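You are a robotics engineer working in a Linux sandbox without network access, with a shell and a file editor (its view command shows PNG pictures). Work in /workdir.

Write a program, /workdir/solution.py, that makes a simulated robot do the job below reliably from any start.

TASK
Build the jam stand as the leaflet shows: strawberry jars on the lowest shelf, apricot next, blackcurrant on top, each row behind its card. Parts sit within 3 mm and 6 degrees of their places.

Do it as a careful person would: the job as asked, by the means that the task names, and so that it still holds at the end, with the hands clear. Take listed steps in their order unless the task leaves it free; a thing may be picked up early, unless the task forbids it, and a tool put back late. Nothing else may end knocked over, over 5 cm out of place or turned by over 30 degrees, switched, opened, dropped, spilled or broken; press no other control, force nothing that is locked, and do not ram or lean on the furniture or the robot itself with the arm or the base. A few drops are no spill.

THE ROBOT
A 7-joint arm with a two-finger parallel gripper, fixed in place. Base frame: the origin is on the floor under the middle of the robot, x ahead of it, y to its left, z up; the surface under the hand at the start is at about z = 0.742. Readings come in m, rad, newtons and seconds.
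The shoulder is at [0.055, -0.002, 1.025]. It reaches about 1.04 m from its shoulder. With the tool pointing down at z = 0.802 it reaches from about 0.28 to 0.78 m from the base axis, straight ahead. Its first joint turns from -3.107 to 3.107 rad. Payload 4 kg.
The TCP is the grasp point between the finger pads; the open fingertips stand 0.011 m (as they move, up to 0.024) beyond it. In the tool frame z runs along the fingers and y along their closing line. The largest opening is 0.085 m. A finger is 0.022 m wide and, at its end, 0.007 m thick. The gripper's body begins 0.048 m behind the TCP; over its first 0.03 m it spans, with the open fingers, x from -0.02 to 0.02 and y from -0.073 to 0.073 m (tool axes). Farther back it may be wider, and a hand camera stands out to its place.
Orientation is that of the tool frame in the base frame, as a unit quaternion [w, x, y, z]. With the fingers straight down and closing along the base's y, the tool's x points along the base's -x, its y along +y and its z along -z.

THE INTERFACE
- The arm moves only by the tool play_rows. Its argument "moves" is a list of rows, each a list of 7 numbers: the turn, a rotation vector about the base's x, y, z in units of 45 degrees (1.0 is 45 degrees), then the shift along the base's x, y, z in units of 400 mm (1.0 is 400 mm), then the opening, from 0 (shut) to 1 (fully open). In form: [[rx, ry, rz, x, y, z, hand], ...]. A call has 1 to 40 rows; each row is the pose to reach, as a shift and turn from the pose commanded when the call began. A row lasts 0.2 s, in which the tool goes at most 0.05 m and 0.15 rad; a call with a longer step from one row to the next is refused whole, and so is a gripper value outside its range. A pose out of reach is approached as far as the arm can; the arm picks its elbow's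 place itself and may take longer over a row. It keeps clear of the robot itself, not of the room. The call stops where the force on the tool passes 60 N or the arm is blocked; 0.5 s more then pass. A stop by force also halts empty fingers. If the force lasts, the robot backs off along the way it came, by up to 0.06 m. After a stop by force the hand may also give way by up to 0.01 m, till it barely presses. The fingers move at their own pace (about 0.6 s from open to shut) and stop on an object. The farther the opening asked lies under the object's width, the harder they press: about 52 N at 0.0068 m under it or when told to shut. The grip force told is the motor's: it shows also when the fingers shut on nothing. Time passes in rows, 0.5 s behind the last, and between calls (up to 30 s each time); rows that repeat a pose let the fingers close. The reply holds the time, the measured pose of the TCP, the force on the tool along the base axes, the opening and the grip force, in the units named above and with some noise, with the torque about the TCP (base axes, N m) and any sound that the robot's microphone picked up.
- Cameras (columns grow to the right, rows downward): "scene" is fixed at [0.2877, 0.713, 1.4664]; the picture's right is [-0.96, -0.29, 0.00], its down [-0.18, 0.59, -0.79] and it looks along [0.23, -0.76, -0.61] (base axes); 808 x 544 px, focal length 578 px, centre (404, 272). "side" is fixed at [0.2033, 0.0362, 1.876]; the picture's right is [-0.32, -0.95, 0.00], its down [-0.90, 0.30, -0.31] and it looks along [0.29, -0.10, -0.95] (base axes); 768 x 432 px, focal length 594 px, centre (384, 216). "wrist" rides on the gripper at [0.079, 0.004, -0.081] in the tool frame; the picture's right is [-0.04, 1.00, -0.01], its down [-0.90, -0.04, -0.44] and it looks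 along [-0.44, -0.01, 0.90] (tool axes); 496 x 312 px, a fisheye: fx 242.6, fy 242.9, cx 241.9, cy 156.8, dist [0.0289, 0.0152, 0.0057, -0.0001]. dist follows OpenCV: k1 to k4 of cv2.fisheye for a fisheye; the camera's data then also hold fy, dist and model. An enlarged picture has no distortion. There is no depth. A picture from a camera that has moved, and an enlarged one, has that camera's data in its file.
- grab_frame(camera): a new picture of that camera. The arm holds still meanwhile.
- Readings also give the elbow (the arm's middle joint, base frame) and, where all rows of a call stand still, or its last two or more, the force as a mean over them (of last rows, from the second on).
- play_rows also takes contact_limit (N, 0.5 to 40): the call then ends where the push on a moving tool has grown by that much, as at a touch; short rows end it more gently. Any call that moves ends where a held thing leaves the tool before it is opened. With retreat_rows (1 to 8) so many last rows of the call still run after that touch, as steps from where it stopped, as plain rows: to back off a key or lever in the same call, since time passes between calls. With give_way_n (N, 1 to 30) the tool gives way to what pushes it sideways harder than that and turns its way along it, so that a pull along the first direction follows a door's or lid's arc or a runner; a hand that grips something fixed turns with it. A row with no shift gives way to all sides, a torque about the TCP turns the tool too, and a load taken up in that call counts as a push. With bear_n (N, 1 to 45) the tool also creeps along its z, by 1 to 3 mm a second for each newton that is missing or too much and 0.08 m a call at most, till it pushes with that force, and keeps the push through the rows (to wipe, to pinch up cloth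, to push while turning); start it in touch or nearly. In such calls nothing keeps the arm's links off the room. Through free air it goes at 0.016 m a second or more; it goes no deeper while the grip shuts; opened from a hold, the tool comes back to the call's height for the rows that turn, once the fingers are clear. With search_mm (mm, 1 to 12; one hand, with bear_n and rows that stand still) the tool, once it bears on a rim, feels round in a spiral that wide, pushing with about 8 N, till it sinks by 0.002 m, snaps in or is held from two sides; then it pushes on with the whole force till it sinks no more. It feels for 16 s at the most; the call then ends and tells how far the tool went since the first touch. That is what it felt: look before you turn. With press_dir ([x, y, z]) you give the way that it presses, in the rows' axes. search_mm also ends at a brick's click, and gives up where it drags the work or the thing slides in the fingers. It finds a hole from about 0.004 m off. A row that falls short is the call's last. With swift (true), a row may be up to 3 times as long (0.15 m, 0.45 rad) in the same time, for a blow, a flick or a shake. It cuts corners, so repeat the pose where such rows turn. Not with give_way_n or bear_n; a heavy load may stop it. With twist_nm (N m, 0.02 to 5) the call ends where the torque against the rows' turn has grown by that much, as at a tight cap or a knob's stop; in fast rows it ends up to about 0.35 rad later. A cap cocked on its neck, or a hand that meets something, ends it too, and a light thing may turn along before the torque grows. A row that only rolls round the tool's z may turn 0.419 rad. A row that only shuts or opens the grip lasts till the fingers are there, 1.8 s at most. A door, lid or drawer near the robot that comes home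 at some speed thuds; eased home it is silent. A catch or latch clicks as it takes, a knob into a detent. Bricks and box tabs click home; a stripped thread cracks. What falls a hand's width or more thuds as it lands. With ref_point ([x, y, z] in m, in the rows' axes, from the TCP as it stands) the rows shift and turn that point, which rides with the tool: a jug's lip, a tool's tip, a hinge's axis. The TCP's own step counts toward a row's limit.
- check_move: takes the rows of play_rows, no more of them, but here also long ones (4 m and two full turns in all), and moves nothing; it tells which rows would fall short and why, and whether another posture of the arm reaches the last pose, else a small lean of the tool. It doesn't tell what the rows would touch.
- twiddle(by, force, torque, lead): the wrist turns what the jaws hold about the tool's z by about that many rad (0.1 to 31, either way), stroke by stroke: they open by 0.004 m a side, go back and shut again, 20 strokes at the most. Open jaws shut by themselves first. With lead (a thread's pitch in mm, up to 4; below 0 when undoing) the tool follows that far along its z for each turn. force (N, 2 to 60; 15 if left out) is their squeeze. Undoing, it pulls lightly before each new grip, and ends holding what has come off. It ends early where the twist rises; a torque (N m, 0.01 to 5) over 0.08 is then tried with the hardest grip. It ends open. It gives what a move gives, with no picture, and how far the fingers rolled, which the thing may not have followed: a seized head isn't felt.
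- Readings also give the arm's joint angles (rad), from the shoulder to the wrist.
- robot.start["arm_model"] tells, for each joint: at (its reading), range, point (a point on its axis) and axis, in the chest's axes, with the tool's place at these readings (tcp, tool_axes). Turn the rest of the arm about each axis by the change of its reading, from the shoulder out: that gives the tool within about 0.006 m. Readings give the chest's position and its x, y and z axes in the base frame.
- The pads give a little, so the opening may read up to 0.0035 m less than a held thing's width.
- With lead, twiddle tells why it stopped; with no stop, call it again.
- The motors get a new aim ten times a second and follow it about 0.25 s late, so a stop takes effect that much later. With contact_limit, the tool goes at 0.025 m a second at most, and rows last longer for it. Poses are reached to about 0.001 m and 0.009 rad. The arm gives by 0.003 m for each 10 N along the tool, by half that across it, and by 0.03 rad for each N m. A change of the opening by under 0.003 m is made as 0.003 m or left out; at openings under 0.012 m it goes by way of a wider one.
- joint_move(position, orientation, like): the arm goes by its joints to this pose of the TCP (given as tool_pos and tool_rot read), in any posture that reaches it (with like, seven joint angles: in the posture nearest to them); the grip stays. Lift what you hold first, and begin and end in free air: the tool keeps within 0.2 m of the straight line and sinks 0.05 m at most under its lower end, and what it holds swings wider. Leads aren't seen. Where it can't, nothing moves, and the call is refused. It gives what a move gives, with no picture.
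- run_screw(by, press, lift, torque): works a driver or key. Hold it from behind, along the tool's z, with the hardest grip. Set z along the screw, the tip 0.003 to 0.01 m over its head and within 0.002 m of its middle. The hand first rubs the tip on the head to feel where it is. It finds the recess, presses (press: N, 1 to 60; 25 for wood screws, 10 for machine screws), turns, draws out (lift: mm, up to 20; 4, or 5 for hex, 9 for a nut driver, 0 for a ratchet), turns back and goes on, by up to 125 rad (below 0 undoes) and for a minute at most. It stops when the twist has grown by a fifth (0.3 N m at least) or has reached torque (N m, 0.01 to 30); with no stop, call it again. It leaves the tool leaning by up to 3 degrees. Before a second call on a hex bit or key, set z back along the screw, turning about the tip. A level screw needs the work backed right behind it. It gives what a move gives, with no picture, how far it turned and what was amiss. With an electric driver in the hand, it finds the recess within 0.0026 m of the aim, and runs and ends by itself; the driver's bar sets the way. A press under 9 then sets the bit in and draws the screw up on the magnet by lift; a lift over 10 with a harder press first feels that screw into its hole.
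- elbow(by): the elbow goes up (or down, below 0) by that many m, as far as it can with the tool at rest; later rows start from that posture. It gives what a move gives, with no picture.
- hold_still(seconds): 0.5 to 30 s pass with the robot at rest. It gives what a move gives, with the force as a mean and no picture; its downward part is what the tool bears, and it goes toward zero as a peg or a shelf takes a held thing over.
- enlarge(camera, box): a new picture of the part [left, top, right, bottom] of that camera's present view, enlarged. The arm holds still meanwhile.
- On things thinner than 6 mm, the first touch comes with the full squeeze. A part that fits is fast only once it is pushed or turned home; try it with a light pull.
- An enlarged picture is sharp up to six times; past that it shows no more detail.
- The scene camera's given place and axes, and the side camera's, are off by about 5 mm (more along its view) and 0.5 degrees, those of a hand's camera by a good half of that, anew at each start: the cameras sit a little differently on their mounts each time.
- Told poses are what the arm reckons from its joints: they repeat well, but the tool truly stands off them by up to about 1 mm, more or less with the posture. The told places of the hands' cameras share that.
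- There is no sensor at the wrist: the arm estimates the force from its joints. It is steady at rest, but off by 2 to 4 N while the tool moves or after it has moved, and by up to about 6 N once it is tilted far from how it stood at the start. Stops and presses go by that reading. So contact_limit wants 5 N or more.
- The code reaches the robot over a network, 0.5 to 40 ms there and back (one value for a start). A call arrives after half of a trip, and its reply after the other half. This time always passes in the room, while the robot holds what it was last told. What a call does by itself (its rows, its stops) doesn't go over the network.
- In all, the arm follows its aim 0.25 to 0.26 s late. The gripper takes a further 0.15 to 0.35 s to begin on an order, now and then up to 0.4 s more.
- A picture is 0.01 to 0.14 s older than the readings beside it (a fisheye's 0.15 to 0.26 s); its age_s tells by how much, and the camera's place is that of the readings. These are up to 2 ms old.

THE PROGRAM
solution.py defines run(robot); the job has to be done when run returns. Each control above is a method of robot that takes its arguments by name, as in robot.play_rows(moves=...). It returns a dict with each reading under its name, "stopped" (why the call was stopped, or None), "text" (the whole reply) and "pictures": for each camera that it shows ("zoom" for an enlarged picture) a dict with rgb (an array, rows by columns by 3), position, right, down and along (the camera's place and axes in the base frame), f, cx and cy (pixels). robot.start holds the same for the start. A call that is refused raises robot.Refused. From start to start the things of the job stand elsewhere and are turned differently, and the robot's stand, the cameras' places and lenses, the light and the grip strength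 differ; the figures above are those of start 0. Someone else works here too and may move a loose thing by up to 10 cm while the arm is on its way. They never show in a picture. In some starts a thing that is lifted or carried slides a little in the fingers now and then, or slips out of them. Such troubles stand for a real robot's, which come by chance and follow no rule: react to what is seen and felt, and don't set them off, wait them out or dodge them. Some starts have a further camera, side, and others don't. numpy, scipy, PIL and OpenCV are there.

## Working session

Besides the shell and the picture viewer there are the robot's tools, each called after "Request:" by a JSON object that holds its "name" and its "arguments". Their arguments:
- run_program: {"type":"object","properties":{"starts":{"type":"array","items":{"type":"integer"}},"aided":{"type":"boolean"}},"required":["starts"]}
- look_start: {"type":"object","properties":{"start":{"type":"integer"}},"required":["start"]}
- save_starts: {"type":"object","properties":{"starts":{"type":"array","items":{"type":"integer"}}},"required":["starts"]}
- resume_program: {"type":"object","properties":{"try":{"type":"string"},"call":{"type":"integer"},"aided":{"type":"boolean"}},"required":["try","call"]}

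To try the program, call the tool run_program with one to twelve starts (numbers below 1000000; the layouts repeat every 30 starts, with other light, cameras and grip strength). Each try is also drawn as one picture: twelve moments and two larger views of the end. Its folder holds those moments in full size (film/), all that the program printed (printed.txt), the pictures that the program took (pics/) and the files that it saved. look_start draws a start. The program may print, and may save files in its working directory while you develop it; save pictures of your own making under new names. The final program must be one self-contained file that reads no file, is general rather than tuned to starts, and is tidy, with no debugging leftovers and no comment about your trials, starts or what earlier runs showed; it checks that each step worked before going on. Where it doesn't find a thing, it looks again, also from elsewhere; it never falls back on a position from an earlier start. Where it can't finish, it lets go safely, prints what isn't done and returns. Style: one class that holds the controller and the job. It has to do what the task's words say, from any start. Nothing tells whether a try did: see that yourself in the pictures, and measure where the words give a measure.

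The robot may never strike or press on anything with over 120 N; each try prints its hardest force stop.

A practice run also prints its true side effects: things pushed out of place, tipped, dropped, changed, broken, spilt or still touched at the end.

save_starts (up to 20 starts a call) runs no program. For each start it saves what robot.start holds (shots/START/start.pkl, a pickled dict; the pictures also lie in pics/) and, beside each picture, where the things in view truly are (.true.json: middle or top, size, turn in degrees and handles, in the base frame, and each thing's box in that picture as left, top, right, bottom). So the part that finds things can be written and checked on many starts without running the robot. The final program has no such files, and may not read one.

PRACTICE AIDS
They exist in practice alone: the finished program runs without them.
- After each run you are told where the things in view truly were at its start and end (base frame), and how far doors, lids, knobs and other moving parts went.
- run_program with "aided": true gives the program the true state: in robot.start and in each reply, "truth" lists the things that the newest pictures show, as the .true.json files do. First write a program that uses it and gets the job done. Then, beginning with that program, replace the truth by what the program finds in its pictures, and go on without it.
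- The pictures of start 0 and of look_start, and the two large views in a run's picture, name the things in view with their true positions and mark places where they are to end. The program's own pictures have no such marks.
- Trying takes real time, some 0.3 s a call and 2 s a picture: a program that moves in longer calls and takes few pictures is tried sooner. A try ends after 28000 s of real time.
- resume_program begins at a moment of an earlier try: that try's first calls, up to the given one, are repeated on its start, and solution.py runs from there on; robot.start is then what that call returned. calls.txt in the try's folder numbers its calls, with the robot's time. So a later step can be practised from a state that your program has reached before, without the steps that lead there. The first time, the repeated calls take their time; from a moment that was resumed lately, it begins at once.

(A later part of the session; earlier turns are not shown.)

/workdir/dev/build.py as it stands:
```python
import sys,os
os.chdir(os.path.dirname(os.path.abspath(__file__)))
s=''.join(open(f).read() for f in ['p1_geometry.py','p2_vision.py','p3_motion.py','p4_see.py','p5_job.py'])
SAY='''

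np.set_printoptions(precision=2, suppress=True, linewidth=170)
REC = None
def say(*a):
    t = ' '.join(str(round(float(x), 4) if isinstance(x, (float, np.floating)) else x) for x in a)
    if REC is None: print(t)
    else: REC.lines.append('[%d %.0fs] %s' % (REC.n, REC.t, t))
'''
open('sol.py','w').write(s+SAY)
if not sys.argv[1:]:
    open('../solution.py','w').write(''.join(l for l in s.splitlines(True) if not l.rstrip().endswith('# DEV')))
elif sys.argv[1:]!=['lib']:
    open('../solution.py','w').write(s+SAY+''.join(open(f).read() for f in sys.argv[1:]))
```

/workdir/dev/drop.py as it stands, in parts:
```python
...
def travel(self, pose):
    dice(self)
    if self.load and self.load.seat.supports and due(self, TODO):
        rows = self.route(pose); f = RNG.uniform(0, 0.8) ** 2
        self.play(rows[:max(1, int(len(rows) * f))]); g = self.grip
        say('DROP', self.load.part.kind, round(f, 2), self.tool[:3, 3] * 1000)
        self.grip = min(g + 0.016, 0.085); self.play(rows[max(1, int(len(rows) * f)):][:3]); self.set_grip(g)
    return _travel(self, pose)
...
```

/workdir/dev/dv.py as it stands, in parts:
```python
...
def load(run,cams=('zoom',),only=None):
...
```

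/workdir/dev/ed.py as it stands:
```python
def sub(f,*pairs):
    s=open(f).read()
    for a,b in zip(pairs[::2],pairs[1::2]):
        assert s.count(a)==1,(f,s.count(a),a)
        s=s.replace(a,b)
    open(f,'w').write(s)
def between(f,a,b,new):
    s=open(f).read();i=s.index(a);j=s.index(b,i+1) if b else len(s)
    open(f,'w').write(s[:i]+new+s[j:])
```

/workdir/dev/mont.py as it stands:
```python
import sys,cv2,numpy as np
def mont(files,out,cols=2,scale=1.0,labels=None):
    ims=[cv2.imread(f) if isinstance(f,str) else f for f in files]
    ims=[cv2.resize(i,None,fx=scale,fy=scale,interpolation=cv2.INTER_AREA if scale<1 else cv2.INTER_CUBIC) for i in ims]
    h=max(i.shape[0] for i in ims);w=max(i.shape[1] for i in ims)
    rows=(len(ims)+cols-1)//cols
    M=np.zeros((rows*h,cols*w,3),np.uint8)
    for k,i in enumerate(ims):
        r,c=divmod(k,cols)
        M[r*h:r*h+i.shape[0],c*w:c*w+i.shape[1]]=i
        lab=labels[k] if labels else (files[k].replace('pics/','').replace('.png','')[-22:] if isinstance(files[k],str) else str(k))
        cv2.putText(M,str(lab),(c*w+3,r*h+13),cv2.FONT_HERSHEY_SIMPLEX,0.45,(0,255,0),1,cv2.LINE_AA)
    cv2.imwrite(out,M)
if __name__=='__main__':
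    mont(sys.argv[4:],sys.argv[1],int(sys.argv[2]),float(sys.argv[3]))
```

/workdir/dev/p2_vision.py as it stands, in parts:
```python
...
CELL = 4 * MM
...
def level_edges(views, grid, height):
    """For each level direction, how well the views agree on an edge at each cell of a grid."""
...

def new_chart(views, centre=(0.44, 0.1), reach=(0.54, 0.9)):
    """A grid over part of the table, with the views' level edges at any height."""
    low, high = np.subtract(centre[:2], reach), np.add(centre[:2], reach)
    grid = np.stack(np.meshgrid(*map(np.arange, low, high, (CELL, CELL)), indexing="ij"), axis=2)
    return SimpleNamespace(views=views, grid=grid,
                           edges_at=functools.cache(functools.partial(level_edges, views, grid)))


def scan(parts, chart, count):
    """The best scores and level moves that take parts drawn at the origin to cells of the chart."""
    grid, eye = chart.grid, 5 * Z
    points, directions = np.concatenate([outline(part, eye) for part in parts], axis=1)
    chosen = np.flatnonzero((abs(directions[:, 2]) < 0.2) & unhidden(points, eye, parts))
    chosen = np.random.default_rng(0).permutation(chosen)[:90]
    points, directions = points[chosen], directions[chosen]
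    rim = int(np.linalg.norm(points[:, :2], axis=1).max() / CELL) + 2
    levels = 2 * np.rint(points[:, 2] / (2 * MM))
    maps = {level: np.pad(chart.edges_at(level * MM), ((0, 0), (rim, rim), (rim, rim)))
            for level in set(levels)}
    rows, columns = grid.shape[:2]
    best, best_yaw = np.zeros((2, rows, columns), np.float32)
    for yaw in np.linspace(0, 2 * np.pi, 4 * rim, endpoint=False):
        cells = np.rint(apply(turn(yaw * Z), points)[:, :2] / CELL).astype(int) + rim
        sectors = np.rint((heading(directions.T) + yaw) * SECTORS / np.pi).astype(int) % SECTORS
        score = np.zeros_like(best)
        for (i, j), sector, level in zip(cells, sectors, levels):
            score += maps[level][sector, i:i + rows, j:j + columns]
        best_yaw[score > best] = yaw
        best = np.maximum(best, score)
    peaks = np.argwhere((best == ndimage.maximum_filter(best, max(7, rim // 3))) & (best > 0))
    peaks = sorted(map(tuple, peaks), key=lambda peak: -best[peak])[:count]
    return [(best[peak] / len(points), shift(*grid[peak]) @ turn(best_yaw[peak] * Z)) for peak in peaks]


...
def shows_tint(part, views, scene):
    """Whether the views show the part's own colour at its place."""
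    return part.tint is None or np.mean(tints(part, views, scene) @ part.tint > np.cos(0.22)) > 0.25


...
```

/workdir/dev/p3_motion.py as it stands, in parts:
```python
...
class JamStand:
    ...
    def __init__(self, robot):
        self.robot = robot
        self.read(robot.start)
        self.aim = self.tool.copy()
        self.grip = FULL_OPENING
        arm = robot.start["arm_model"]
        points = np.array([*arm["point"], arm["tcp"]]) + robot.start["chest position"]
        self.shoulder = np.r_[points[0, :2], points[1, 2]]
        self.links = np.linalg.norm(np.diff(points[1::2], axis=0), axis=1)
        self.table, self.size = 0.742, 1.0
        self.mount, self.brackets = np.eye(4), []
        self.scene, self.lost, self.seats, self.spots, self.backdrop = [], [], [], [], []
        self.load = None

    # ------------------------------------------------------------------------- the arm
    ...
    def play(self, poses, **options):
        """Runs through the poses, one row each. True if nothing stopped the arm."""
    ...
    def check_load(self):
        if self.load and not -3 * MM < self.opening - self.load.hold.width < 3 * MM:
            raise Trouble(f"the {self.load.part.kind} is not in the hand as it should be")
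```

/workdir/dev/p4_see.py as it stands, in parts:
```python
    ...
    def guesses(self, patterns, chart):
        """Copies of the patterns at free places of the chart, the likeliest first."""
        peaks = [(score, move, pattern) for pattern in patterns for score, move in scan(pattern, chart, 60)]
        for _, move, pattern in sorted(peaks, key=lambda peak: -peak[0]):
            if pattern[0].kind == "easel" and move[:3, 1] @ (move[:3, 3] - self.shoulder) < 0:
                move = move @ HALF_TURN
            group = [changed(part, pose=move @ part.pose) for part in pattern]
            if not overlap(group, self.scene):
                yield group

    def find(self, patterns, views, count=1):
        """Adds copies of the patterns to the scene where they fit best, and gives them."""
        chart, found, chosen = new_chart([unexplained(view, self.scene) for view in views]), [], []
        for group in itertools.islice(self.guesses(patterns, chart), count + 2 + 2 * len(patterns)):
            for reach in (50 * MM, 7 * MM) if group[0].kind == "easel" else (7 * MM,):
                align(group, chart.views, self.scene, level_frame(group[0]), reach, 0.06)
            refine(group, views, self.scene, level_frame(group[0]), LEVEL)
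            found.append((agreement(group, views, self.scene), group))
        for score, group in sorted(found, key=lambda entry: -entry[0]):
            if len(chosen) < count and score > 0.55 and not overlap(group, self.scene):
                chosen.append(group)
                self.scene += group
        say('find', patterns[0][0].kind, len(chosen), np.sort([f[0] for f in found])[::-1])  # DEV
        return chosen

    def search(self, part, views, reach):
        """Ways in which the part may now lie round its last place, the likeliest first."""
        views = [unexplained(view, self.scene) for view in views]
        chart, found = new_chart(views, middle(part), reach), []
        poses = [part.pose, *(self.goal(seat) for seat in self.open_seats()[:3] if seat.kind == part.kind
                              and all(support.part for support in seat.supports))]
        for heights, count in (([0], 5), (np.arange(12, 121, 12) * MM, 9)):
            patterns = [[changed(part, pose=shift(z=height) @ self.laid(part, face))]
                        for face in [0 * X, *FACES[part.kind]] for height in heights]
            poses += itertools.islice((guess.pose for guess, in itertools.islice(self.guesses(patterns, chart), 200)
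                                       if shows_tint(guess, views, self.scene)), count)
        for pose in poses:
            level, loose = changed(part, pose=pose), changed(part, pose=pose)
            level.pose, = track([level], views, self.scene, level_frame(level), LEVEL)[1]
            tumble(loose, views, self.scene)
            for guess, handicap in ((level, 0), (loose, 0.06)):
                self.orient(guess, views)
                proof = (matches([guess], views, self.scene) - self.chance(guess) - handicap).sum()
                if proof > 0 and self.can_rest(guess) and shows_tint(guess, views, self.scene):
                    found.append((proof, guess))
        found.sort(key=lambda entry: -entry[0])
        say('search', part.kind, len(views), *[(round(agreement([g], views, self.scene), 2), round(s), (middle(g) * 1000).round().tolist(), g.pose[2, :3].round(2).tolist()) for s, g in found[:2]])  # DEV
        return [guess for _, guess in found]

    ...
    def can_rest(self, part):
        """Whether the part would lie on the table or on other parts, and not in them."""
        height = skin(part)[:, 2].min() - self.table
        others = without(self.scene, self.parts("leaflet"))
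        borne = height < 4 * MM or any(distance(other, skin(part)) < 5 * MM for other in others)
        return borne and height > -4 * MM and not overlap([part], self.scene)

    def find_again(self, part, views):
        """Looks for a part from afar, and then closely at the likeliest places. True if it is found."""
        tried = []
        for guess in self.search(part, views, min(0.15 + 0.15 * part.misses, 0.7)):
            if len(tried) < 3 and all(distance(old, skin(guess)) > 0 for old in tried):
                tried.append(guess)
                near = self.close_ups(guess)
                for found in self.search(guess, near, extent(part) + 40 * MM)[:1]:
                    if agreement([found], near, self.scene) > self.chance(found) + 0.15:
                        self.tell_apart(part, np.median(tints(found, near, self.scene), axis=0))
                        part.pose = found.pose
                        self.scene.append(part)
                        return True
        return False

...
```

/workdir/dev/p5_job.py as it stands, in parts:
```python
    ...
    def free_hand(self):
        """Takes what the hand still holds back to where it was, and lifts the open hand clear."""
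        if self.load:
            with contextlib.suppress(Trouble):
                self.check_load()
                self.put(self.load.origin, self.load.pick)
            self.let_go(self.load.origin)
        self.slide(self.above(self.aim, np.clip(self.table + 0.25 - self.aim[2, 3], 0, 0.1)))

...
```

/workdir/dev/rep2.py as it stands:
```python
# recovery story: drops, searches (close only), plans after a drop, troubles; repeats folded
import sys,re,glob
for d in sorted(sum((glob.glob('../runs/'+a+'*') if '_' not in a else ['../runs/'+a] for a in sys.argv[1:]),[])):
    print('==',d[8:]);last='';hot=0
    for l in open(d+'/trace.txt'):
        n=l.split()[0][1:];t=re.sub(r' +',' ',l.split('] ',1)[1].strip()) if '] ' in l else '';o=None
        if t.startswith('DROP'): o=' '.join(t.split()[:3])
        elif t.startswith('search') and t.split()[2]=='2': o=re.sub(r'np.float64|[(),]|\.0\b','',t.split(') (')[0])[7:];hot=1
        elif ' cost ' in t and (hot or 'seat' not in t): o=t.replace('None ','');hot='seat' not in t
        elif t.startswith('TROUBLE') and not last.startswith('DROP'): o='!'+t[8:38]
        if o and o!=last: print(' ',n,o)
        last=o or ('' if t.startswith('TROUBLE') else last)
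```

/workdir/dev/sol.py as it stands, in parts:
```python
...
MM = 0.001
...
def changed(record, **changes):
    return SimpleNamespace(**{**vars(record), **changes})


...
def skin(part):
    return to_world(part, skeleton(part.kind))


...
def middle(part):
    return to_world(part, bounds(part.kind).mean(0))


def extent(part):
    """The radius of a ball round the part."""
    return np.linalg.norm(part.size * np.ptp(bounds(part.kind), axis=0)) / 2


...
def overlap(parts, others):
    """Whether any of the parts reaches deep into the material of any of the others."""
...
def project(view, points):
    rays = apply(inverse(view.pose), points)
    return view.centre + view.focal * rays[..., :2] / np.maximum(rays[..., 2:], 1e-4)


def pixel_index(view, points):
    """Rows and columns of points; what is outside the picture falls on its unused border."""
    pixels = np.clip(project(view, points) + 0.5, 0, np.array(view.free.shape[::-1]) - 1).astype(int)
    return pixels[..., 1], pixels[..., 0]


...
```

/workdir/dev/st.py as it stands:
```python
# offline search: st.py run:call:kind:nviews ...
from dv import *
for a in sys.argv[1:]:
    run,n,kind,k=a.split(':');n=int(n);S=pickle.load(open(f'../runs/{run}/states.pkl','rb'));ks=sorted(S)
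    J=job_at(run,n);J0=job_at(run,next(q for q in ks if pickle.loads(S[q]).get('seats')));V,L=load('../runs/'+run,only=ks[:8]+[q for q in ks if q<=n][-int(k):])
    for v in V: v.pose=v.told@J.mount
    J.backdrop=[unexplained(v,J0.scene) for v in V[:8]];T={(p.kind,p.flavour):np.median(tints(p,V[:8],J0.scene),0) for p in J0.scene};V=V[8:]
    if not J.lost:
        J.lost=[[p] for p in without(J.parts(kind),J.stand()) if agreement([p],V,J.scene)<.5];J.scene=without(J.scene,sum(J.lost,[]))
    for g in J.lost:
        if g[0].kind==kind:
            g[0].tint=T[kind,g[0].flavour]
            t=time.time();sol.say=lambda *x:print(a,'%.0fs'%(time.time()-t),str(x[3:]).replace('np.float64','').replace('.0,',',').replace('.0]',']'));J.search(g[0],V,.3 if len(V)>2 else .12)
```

```bash
cd /workdir/dev; export OMP_NUM_THREADS=1 OPENBLAS_NUM_THREADS=1; python3 - <<'E'
from ed import *
between('p2_vision.py',"def new_chart","def scan",'''def new_chart(views, low=(-0.1, -0.8), high=(0.98, 1.0), backdrop=()):
    """A grid over part of the table, with the level edges at any height that the backdrop lacks."""
    @functools.cache
    def edges_at(height):
        return level_edges(views, grid, height) - level_edges(backdrop, grid, height).clip(0)

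    grid = np.stack(np.meshgrid(*map(np.arange, low, high, (CELL, CELL)), indexing="ij"), axis=2)
    return SimpleNamespace(views=views, grid=grid, edges_at=edges_at)


''')
sub('p4_see.py','"""Copies of the patterns at free places of the chart, the likeliest first."""','"""Copies of the patterns at places of the chart, the likeliest first."""',
'''            group = [changed(part, pose=move @ part.pose) for part in pattern]
            if not overlap(group, self.scene):
                yield group
''','''            yield [changed(part, pose=move @ part.pose) for part in pattern]
''','''        for group in itertools.islice(self.guesses(patterns, chart), count + 2 + 2 * len(patterns)):
''','''        free = (group for group in self.guesses(patterns, chart) if not overlap(group, self.scene))
        for group in itertools.islice(free, count + 2 + 2 * len(patterns)):
''','''    def search(self, part, views, reach):
        """Ways in which the part may now lie round its last place, the likeliest first."""
''','''    def search(self, part, views, places, reach):
        """Ways in which the part may now lie round the places, the likeliest first."""
''',"        chart, found = new_chart(views, middle(part), reach), []\n",
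"        chart, found = new_chart(views, np.min(places, 0) - reach, np.max(places, 0) + reach, self.backdrop), []\n",
'''            poses += itertools.islice((guess.pose for guess, in itertools.islice(self.guesses(patterns, chart), 200)
                                       if shows_tint(guess, views, self.scene)), count)
''','''            likely = itertools.islice(self.guesses(patterns, chart), 200)
            poses += itertools.islice((guess.pose for guess, in likely if shows_tint(guess, views, self.scene)), count)
''',"for guess in self.search(part, views, min(0.15 + 0.15 * part.misses, 0.7)):","for guess in self.search(part, views, [middle(part), self.mishap], min(0.1 + 0.1 * part.misses, 0.6)):",
"self.search(guess, near, extent(part) + 40 * MM)","self.search(guess, near, skin(guess), 40 * MM)",
'''        """Whether the part would lie on the table or on other parts, and not in them."""
''','''        """Whether the part would lie within reach, on the table or on other parts, and not in them."""
''',"        return borne and height > -4 * MM and not overlap([part], self.scene)\n",
'''        near = 0.15 < np.hypot(*(middle(part) - self.shoulder)[:2]) < 0.9
        return near and borne and height > -4 * MM and not overlap([part], self.scene)
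''')
sub('p3_motion.py',"        self.load = None\n","        self.load, self.mishap = None, self.tool[:3, 3]\n")
sub('p5_job.py',"        if self.load:\n            with","        if self.load:\n            self.mishap = self.tool[:3, 3]\n            with")
sub('st.py',"J.search(g[0],V,.3 if len(V)>2 else .12)","J.search(g[0],V,[middle(g[0])],.3 if len(V)>2 else .12)")
sub('drop.py',"self.play(rows[:max(1, int(len(rows) * f))]); g = self.grip","self.play(rows[:max(1, int(len(rows) * f))]); g = self.grip; self.check_load()")
E
python3 build.py lib; python3 st.py 019_start42:199:side:10 016_start16:447:card:8 016_start16:453:card:2 016_start28:465:post:8 014_start12:788:post:8 014_start12:788:card:8 014_start13:198:shelf:2 014_start10:132:side:2 016_start22:444:post:8
awk -F'[[ ]' '$2>=589 && $2<=660' ../runs/019_start40/trace.txt | grep -E "search|poke|locate post|gauge|closed" | sed 's/np.float64//g;s/  */ /g' | cut -c1-100; python3 tt.py 019_start40 post 600 610 | cut -c1-150
```

```text
019_start42:199:side:10 53s (((0.56), 396, [485, 512, 751], [-0.96, 0.03, -0.27]),)
016_start16:447:card:8 12s ()
016_start16:453:card:2 6s (((0.46), 29, [658, 263, 763], [0, -0, 1]), ((0.44), 24, [655, 240, 775], [0, -0, 1]))
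016_start28:465:post:8 17s (((0.6), 47, [568, -173, 816], [0, -0, 1]), ((0.57), 43, [568, -173, 828], [0, -0, 1]))
014_start12:788:post:8 17s (((0.61), 49, [544, 325, 841], [0.1, 0, 1]), ((0.59), 48, [543, 325, 842], [0.09, -0, 1]))
014_start13:198:shelf:2 9s (((0.85), 91, [660, -53, 753], [-0.01, -0.31, -0.95]), ((0.84), 82, [660, -53, 757], [-0.06, -0.32, -0.95]))
014_start10:132:side:2 14s (((0.69), 275, [428, -28, 749], [1, -0, 0]), ((0.72), 242, [460, 69, 766], [1, 0.01, 0.02]))
014_start10:132:side:2 13s ()
016_start22:444:post:8 23s (((0.5), 29, [588, 130, 827], [0.1, -0, 0.99]), ((0.5), 29, [588, 130, 827], [0.1, -0, 0.99]))
[589 990s] search post 2 ((0.9), 105, [386.0, -493.0, 748.0], [1.0, -0.0, -0.0]) ((0.9), 105, [386.0
[592 1004s] locate post 1 0.87 [-0.13 0.37 3.82]
[597 1011s] closed 12.3 12.5 [-0.62 -0.6 -0.27 2.96 -1.51 0.74]
[602 1024s] gauge 0.45 0.71 [ 1.66 0.01 -1.39 -0.34 -0.19 -0.54]
[605 1032s] poke (0.0, 0.0) err [-0.31 -0.05 1.34 1.17 3.59 1.76]
[610 1038s] locate post 1 0.58 [-10.95 -6.68 -0.17]
[637 1076s] locate post 1 0.45 [-1.86 1.41 36.01]
[637 1076s] locate post 1 0.81 [11.25 7.55 57.37]
[647 1102s] closed 22.7 22.5 [ 0.37 -0.03 0.58 2.82 0.21 1.31]
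[651 1110s] gauge 0.87 0.87 [-0. -0. -0. 0. 0. 0.]
[654 1119s] poke (0.0, 0.0) err [-0.33 -0.57 0.21 1.99 -0.03 4.56]
600 [0.5896, -0.0784, 0.9127] post[0.731, -0.025, 0.837]z0.749 y-84.0 t0; post[0.59, -0.058, 0.889]z0.8 y116.0 t0;
610 [0.5895, -0.0791, 0.9582] post[0.731, -0.025, 0.837]z0.749 y-84.0 t0; post[0.589, -0.059, 0.837]z0.749 y116.0 t0;
```

```bash
cd /workdir/dev; python3 build.py hooks.py drop.py; rm -rf ../runs/017_start4[0-4]/pics ../runs/015_start{16,18,22,26,28}/pics
```

```text
(no output)
```

Request:
{"name": "run_program", "arguments": {"starts": [41,43,44,45,47,49], "aided": true}}

```text
start 41: the program ran to its end; ended at 1322 s after 772 calls; force stops 0; side effects: none; picture: runs/020_start41/film.png
truly, at the start (base frame, m): jam stand base middle [0.501, -0.12, 0.76], turned -88.0 degrees; stepped side middle [0.303, -0.119, 0.796], turned 180.0 degrees; sign post middle [0.632, -0.296, 0.84], turned -5.0 degrees; stepped side middle [0.352, -0.12, 0.796], turned 178.0 degrees; sign post middle [0.616, -0.348, 0.84], turned -27.0 degrees; jar shelf middle [0.301, 0.149, 0.75], turned -86.0 degrees; flavour card middle [0.553, -0.466, 0.769], turned 72.0 degrees; strawberry jam jar middle [0.484, -0.32, 0.764], turned -93.0 degrees; strawberry jam jar middle [0.413, -0.298, 0.764], turned -84.0 degrees; strawberry jam jar middle [0.297, -0.355, 0.764], turned -47.0 degrees; jar shelf middle [0.402, 0.179, 0.75], turned -88.0 degrees; flavour card middle [0.609, -0.447, 0.769], turned 72.0 degrees; apricot jam jar middle [0.39, -0.371, 0.764], turned -64.0 degrees; apricot jam jar middle [0.499, -0.443, 0.764], turned -122.0 degrees; apricot jam jar middle [0.413, -0.457, 0.764], turned -55.0 degrees; jar shelf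 middle [0.485, 0.178, 0.75], turned -87.0 degrees
truly, at the end (base frame, m): jam stand base middle [0.501, -0.119, 0.76], turned -88.0 degrees; stepped side middle [0.496, -0.231, 0.804], turned -88.0 degrees; sign post middle [0.609, -0.192, 0.843], turned 15.0 degrees; stepped side middle [0.489, -0.008, 0.804], turned -88.0 degrees; sign post middle [0.605, -0.04, 0.843], turned 156.0 degrees; jar shelf middle [0.427, -0.122, 0.791], turned -88.0 degrees; flavour card middle [0.402, -0.123, 0.803], turned 92.0 degrees; strawberry jam jar middle [0.431, -0.056, 0.811], turned -39.0 degrees; strawberry jam jar middle [0.435, -0.189, 0.811], turned 10.0 degrees; strawberry jam jar middle [0.433, -0.122, 0.811], turned -71.0 degrees; jar shelf middle [0.557, -0.117, 0.852], turned -88.0 degrees; flavour card middle [0.468, -0.121, 0.833], turned 92.0 degrees; apricot jam jar middle [0.496, -0.052, 0.841], turned -28.0 degrees; apricot jam jar middle [0.5, -0.186, 0.841], turned -89.0 degrees; apricot jam jar middle [0.498, -0.119, 0.841], turned -31.0 degrees; jar shelf middle [0.492, -0.12, 0.821], turned -88.0 degrees
Looking again: the side is not in the hand as it should be.
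Looking again: the shelf is not in the hand as it should be.
Looking again: the post is not in the hand as it should be.
Looking again: the sign is not in the hand as it should be.
The jam stand is built.
real 1553 cpu 346

start 43: the program ran to its end; ended at 988 s after 627 calls; force stops 0; side effects: none; picture: runs/020_start43/film.png
truly, at the start (base frame, m): jam stand base middle [0.535, -0.073, 0.751], turned 82.0 degrees; stepped side middle [0.3, -0.026, 0.782], turned 160.0 degrees; sign post middle [0.648, -0.236, 0.821], turned 132.0 degrees; stepped side middle [0.368, -0.024, 0.782], turned 137.0 degrees; sign post middle [0.655, -0.282, 0.821], turned 13.0 degrees; jar shelf middle [0.374, 0.286, 0.743], turned -96.0 degrees; flavour card middle [0.654, -0.398, 0.76], turned 100.0 degrees; strawberry jam jar middle [0.366, -0.21, 0.755], turned -119.0 degrees; strawberry jam jar middle [0.349, -0.38, 0.755], turned -75.0 degrees; strawberry jam jar middle [0.446, -0.314, 0.755], turned -94.0 degrees; jar shelf middle [0.456, 0.283, 0.743], turned -99.0 degrees; flavour card middle [0.69, -0.361, 0.76], turned 100.0 degrees; apricot jam jar middle [0.272, -0.306, 0.755], turned -88.0 degrees; apricot jam jar middle [0.456, -0.251, 0.755], turned -117.0 degrees; apricot jam jar middle [0.42, -0.39, 0.755], turned -87.0 degrees; jar shelf middle [0.569, 0.223, 0.743], turned -91.0 degrees
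truly, at the end (base frame, m): jam stand base middle [0.535, -0.073, 0.751], turned 82.0 degrees; stepped side middle [0.556, 0.022, 0.79], turned 82.0 degrees; sign post middle [0.435, -0.125, 0.823], turned 69.0 degrees; stepped side middle [0.529, -0.17, 0.79], turned 82.0 degrees; sign post middle [0.453, 0.006, 0.823], turned 40.0 degrees; jar shelf middle [0.543, -0.074, 0.805], turned 82.0 degrees; flavour card middle [0.619, -0.085, 0.789], turned 82.0 degrees; strawberry jam jar middle [0.601, -0.024, 0.795], turned -100.0 degrees; strawberry jam jar middle [0.593, -0.081, 0.795], turned -41.0 degrees; strawberry jam jar middle [0.584, -0.139, 0.795], turned -63.0 degrees; jar shelf middle [0.598, -0.082, 0.778], turned 82.0 degrees; flavour card middle [0.564, -0.076, 0.815], turned -98.0 degrees; apricot jam jar middle [0.546, -0.015, 0.821], turned -16.0 degrees; apricot jam jar middle [0.53, -0.13, 0.821], turned -61.0 degrees; apricot jam jar middle [0.538, -0.073, 0.821], turned -52.0 degrees; jar shelf middle [0.487, -0.066, 0.831], turned 82.0 degrees
Looking again: the shelf is not in the hand as it should be.
Looking again: the jar is not in the hand as it should be.
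Looking again: the sign is not in the hand as it should be.
The jam stand is built.
real 1175 cpu 175

start 44: the program ran to its end; ended at 908 s after 402 calls; force stops 0; side effects: none; picture: runs/020_start44/film.png
truly, at the start (base frame, m): jam stand base middle [0.403, 0.504, 0.755], turned 69.0 degrees; stepped side middle [0.279, 0.248, 0.786], turned -119.0 degrees; sign post middle [0.661, 0.515, 0.825], turned 72.0 degrees; stepped side middle [0.265, 0.359, 0.786], turned -117.0 degrees; sign post middle [0.674, 0.47, 0.825], turned -130.0 degrees; jar shelf middle [0.044, 0.418, 0.746], turned -34.0 degrees; flavour card middle [0.685, 0.354, 0.763], turned 106.0 degrees; strawberry jam jar middle [0.477, 0.294, 0.759], turned 67.0 degrees; strawberry jam jar middle [0.429, 0.193, 0.759], turned 10.0 degrees; strawberry jam jar middle [0.598, 0.277, 0.759], turned 68.0 degrees; jar shelf middle [0.098, 0.523, 0.746], turned -13.0 degrees; flavour card middle [0.668, 0.412, 0.763], turned 106.0 degrees; apricot jam jar middle [0.538, 0.199, 0.759], turned -13.0 degrees; apricot jam jar middle [0.598, 0.086, 0.759], turned -34.0 degrees; apricot jam jar middle [0.673, 0.136, 0.759], turned -47.0 degrees; jar shelf middle [0.115, 0.613, 0.746], turned -21.0 degrees
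truly, at the end (base frame, m): jam stand base middle [0.403, 0.504, 0.755], turned 69.0 degrees; stepped side middle [0.257, 0.312, 0.747], turned -145.0 degrees; sign post middle [0.661, 0.515, 0.825], turned 72.0 degrees; stepped side middle [0.375, 0.41, 0.794], turned 69.0 degrees; sign post middle [0.674, 0.47, 0.825], turned -130.0 degrees; jar shelf middle [0.044, 0.418, 0.746], turned -34.0 degrees; flavour card middle [0.685, 0.354, 0.763], turned 106.0 degrees; strawberry jam jar middle [0.477, 0.294, 0.759], turned 67.0 degrees; strawberry jam jar middle [0.429, 0.193, 0.759], turned 10.0 degrees; strawberry jam jar middle [0.598, 0.277, 0.759], turned 68.0 degrees; jar shelf middle [0.098, 0.523, 0.746], turned -13.0 degrees; flavour card middle [0.668, 0.412, 0.763], turned 106.0 degrees; apricot jam jar middle [0.538, 0.199, 0.759], turned -13.0 degrees; apricot jam jar middle [0.598, 0.086, 0.759], turned -34.0 degrees; apricot jam jar middle [0.673, 0.136, 0.759], turned -47.0 degrees; jar shelf middle [0.115, 0.613, 0.746], turned -21.0 degrees
Looking again: the side is not in the hand as it should be.
Looking again: the hand can't get at the side.
Not done: side, shelf, shelf, shelf, strawberry jar, strawberry jar, strawberry jar, apricot jar, apricot jar, apricot jar, blackcurrant jar, blackcurrant jar, blackcurrant jar, strawberry card, apricot card, blackcurrant card, post, post, sign
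real 1240 cpu 442

start 45: the program ran to its end; ended at 1176 s after 687 calls; force stops 0; side effects: none; picture: runs/020_start45/film.png
truly, at the start (base frame, m): jam stand base middle [0.476, 0.285, 0.759], turned -51.0 degrees; stepped side middle [0.28, 0.143, 0.794], turned -145.0 degrees; sign post middle [0.634, 0.19, 0.836], turned 84.0 degrees; stepped side middle [0.336, 0.15, 0.794], turned -153.0 degrees; sign post middle [0.659, 0.144, 0.836], turned 44.0 degrees; jar shelf middle [0.156, 0.4, 0.75], turned -54.0 degrees; flavour card middle [0.698, 0.022, 0.769], turned 118.0 degrees; strawberry jam jar middle [0.476, 0.049, 0.763], turned -96.0 degrees; strawberry jam jar middle [0.652, -0.043, 0.763], turned -68.0 degrees; strawberry jam jar middle [0.567, -0.066, 0.763], turned -54.0 degrees; jar shelf middle [0.226, 0.488, 0.75], turned -46.0 degrees; flavour card middle [0.666, 0.081, 0.769], turned 118.0 degrees; apricot jam jar middle [0.448, -0.03, 0.763], turned -33.0 degrees; apricot jam jar middle [0.564, 0.14, 0.763], turned 145.0 degrees; apricot jam jar middle [0.523, 0.002, 0.763], turned -26.0 degrees; jar shelf middle [0.318, 0.538, 0.75], turned -38.0 degrees
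truly, at the end (base frame, m): jam stand base middle [0.476, 0.285, 0.759], turned -51.0 degrees; stepped side middle [0.402, 0.363, 0.802], turned -51.0 degrees; sign post middle [0.601, 0.293, 0.839], turned 103.0 degrees; stepped side middle [0.538, 0.197, 0.802], turned -51.0 degrees; sign post middle [0.509, 0.406, 0.839], turned 130.0 degrees; jar shelf middle [0.518, 0.319, 0.848], turned -51.0 degrees; flavour card middle [0.403, 0.226, 0.801], turned 129.0 degrees; strawberry jam jar middle [0.467, 0.195, 0.808], turned -54.0 degrees; strawberry jam jar middle [0.385, 0.295, 0.808], turned -25.0 degrees; strawberry jam jar middle [0.426, 0.245, 0.808], turned -16.0 degrees; jar shelf middle [0.469, 0.28, 0.818], turned -50.0 degrees; flavour card middle [0.451, 0.265, 0.83], turned 130.0 degrees; apricot jam jar middle [0.474, 0.284, 0.837], turned 2.0 degrees; apricot jam jar middle [0.514, 0.234, 0.837], turned -151.0 degrees; apricot jam jar middle [0.432, 0.334, 0.837], turned 0.0 degrees; jar shelf middle [0.421, 0.241, 0.789], turned -51.0 degrees
Looking again: the side is not in the hand as it should be.
Looking again: the jar is not in the hand as it should be.
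Looking again: the jar is no longer where it was.
Looking again: the sign is not in the hand as it should be.
The jam stand is built.
real 1411 cpu 271

start 47: the program ran to its end; ended at 1552 s after 881 calls; force stops 0; side effects: none; picture: runs/020_start47/film.png
truly, at the start (base frame, m): jam stand base middle [0.547, -0.008, 0.755], turned -85.0 degrees; stepped side middle [0.343, -0.09, 0.79], turned -158.0 degrees; sign post middle [0.72, -0.177, 0.834], turned -153.0 degrees; stepped side middle [0.405, -0.052, 0.79], turned -176.0 degrees; sign post middle [0.729, -0.229, 0.834], turned 119.0 degrees; jar shelf middle [0.294, 0.242, 0.745], turned -76.0 degrees; flavour card middle [0.729, -0.36, 0.764], turned 100.0 degrees; strawberry jam jar middle [0.603, -0.238, 0.759], turned -155.0 degrees; strawberry jam jar middle [0.508, -0.201, 0.759], turned 170.0 degrees; strawberry jam jar middle [0.4, -0.24, 0.759], turned -83.0 degrees; jar shelf middle [0.383, 0.264, 0.745], turned -81.0 degrees; flavour card middle [0.717, -0.293, 0.764], turned 100.0 degrees; apricot jam jar middle [0.486, -0.302, 0.759], turned -64.0 degrees; apricot jam jar middle [0.397, -0.308, 0.759], turned -25.0 degrees; apricot jam jar middle [0.621, -0.363, 0.759], turned -97.0 degrees; jar shelf middle [0.494, 0.286, 0.745], turned -84.0 degrees
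truly, at the end (base frame, m): jam stand base middle [0.547, -0.008, 0.755], turned -85.0 degrees; stepped side middle [0.549, -0.118, 0.799], turned -85.0 degrees; sign post middle [0.679, -0.031, 0.744], turned -173.0 degrees; stepped side middle [0.529, 0.1, 0.799], turned -85.0 degrees; sign post middle [0.644, 0.076, 0.837], turned 24.0 degrees; jar shelf middle [0.603, -0.004, 0.845], turned -85.0 degrees; flavour card middle [0.452, -0.018, 0.797], turned 95.0 degrees; strawberry jam jar middle [0.482, -0.016, 0.805], turned -126.0 degrees; strawberry jam jar middle [0.487, -0.081, 0.805], turned -44.0 degrees; strawberry jam jar middle [0.476, 0.051, 0.805], turned -30.0 degrees; jar shelf middle [0.54, -0.01, 0.816], turned -85.0 degrees; flavour card middle [0.516, -0.012, 0.827], turned 96.0 degrees; apricot jam jar middle [0.54, 0.056, 0.835], turned -21.0 degrees; apricot jam jar middle [0.552, -0.076, 0.835], turned 16.0 degrees; apricot jam jar middle [0.545, -0.009, 0.835], turned -68.0 degrees; jar shelf middle [0.476, -0.015, 0.786], turned -85.0 degrees
Looking again: the shelf is no longer where it was.
Looking again: the jar is not in the hand as it should be.
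Looking again: the post is not in the hand as it should be.
Looking again: the hand can't get at the post.
Not done: post, sign
real 1758 cpu 383

start 49: the program ran to its end; ended at 1413 s after 688 calls; force stops 0; side effects: none; picture: runs/020_start49/film.png
truly, at the start (base frame, m): jam stand base middle [0.453, 0.485, 0.754], turned -140.0 degrees; stepped side middle [0.292, 0.334, 0.786], turned -145.0 degrees; sign post middle [0.666, 0.358, 0.825], turned 27.0 degrees; stepped side middle [0.334, 0.362, 0.786], turned -147.0 degrees; sign post middle [0.694, 0.319, 0.825], turned -171.0 degrees; jar shelf middle [0.137, 0.504, 0.746], turned 158.0 degrees; flavour card middle [0.76, 0.262, 0.763], turned -55.0 degrees; strawberry jam jar middle [0.556, 0.188, 0.758], turned 131.0 degrees; strawberry jam jar middle [0.616, 0.074, 0.758], turned -53.0 degrees; strawberry jam jar middle [0.608, 0.273, 0.758], turned -53.0 degrees; jar shelf middle [0.123, 0.639, 0.746], turned -37.0 degrees; flavour card middle [0.708, 0.262, 0.763], turned -55.0 degrees; apricot jam jar middle [0.513, 0.156, 0.758], turned -39.0 degrees; apricot jam jar middle [0.631, 0.398, 0.758], turned -56.0 degrees; apricot jam jar middle [0.612, 0.135, 0.758], turned -139.0 degrees; jar shelf middle [0.253, 0.658, 0.746], turned -41.0 degrees
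truly, at the end (base frame, m): jam stand base middle [0.453, 0.485, 0.754], turned -140.0 degrees; stepped side middle [0.524, 0.554, 0.794], turned -140.0 degrees; sign post middle [0.666, 0.358, 0.825], turned 27.0 degrees; stepped side middle [0.372, 0.428, 0.794], turned -140.0 degrees; sign post middle [0.694, 0.319, 0.825], turned -171.0 degrees; jar shelf middle [0.411, 0.536, 0.782], turned -141.0 degrees; flavour card middle [0.76, 0.262, 0.763], turned -55.0 degrees; strawberry jam jar middle [0.369, 0.495, 0.799], turned -174.0 degrees; strawberry jam jar middle [0.415, 0.531, 0.799], turned -1.0 degrees; strawberry jam jar middle [0.461, 0.569, 0.799], turned -31.0 degrees; jar shelf middle [0.447, 0.491, 0.809], turned -140.0 degrees; flavour card middle [0.708, 0.262, 0.763], turned -55.0 degrees; apricot jam jar middle [0.513, 0.156, 0.758], turned -39.0 degrees; apricot jam jar middle [0.631, 0.398, 0.758], turned -56.0 degrees; apricot jam jar middle [0.513, 0.498, 0.775], turned 43.0 degrees; jar shelf middle [0.484, 0.447, 0.836], turned -140.0 degrees
Looking again: the shelf is not in the hand as it should be.
Looking again: the jar is not in the hand as it should be.
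Looking again: a jar was not found.
Not done: apricot jar, apricot jar, apricot jar, blackcurrant jar, blackcurrant jar, blackcurrant jar, strawberry card, apricot card, blackcurrant card, post, post, sign
real 1773 cpu 565
```

```bash
cd /workdir/dev; export OMP_NUM_THREADS=1; cat ../runs/020*/trace.txt | grep -A1 "DROP slide" | grep -v '^--' | sed 's/  */ /g' | cut -d' ' -f3- | tr '\n' ';'; echo; for s in 44 47 49; do python3 rep2.py 020_start$s | awk '/DROP/{n=NR} {a[NR]=$0} END{for(i=n;i<n+4;i++)print a[i]}' | cut -c1-80; done; python3 - <<'E'
from dv import *
ims=[];lab=[]
for run,c in (('020_start44',[.257,.312,.747]),('020_start47',[.679,-.031,.744]),('020_start49',[.513,.498,.775])):
    S=sorted(pickle.load(open(f'../runs/{run}/states.pkl','rb')));V,L=load('../runs/'+run,only=S[-12:]);c=np.array(c)
    v=min((v for v in V if v.free[pixel_index(v,c)]),key=lambda v:np.hypot(*(v.pose[:2,3]-c[:2]))+np.linalg.norm(project(v,c)-248)/2000)
    q=project(v,c);ims.append(cv2.warpAffine(v.rgb[:,:,::-1].copy(),np.array([[1,0,150-q[0]],[0,1,150-q[1]]]),(300,300)));lab.append(str(v.n))
mont(ims,'a.png',3,1,lab)
E
```

```text
DROP slide side 30;gauge 0.41 0.76 [ 4.77 -0.16 30.05 -0.1 0.69 -0.47];DROP slide post 19;gauge 0.5 0.67 [-0.12 0.07 17.18 0. 0. -0. ];DROP slide post 18;gauge 0.03 0.69 [ 0.02 -0.04 16.9 -0. 0. 0. ];DROP slide side 19;gauge 0.41 0.75 [-0.86 -0.01 19.7 -0.47 -4.06 0.35];DROP slide side 17;gauge 0.42 0.8 [-0.24 0.07 17.17 0.15 2.83 -1.18];
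  58 DROP side 0.18
  100 side 2 0.8 327 [257 312 747] [-1 -0 0]
  100 !the hand can't get at the side

  518 DROP post 0.13
  566 post 2 0.74 78 [679 -32 743] [1 -0 0]
  566 post seat cost 2.63 [ 0. 0. 140.72] pitch 10
  591 !the hand can't get at the post
  297 DROP jar 0.5
  346 !a jar was not found
  488 jar 2
  488 !a jar was not found
```

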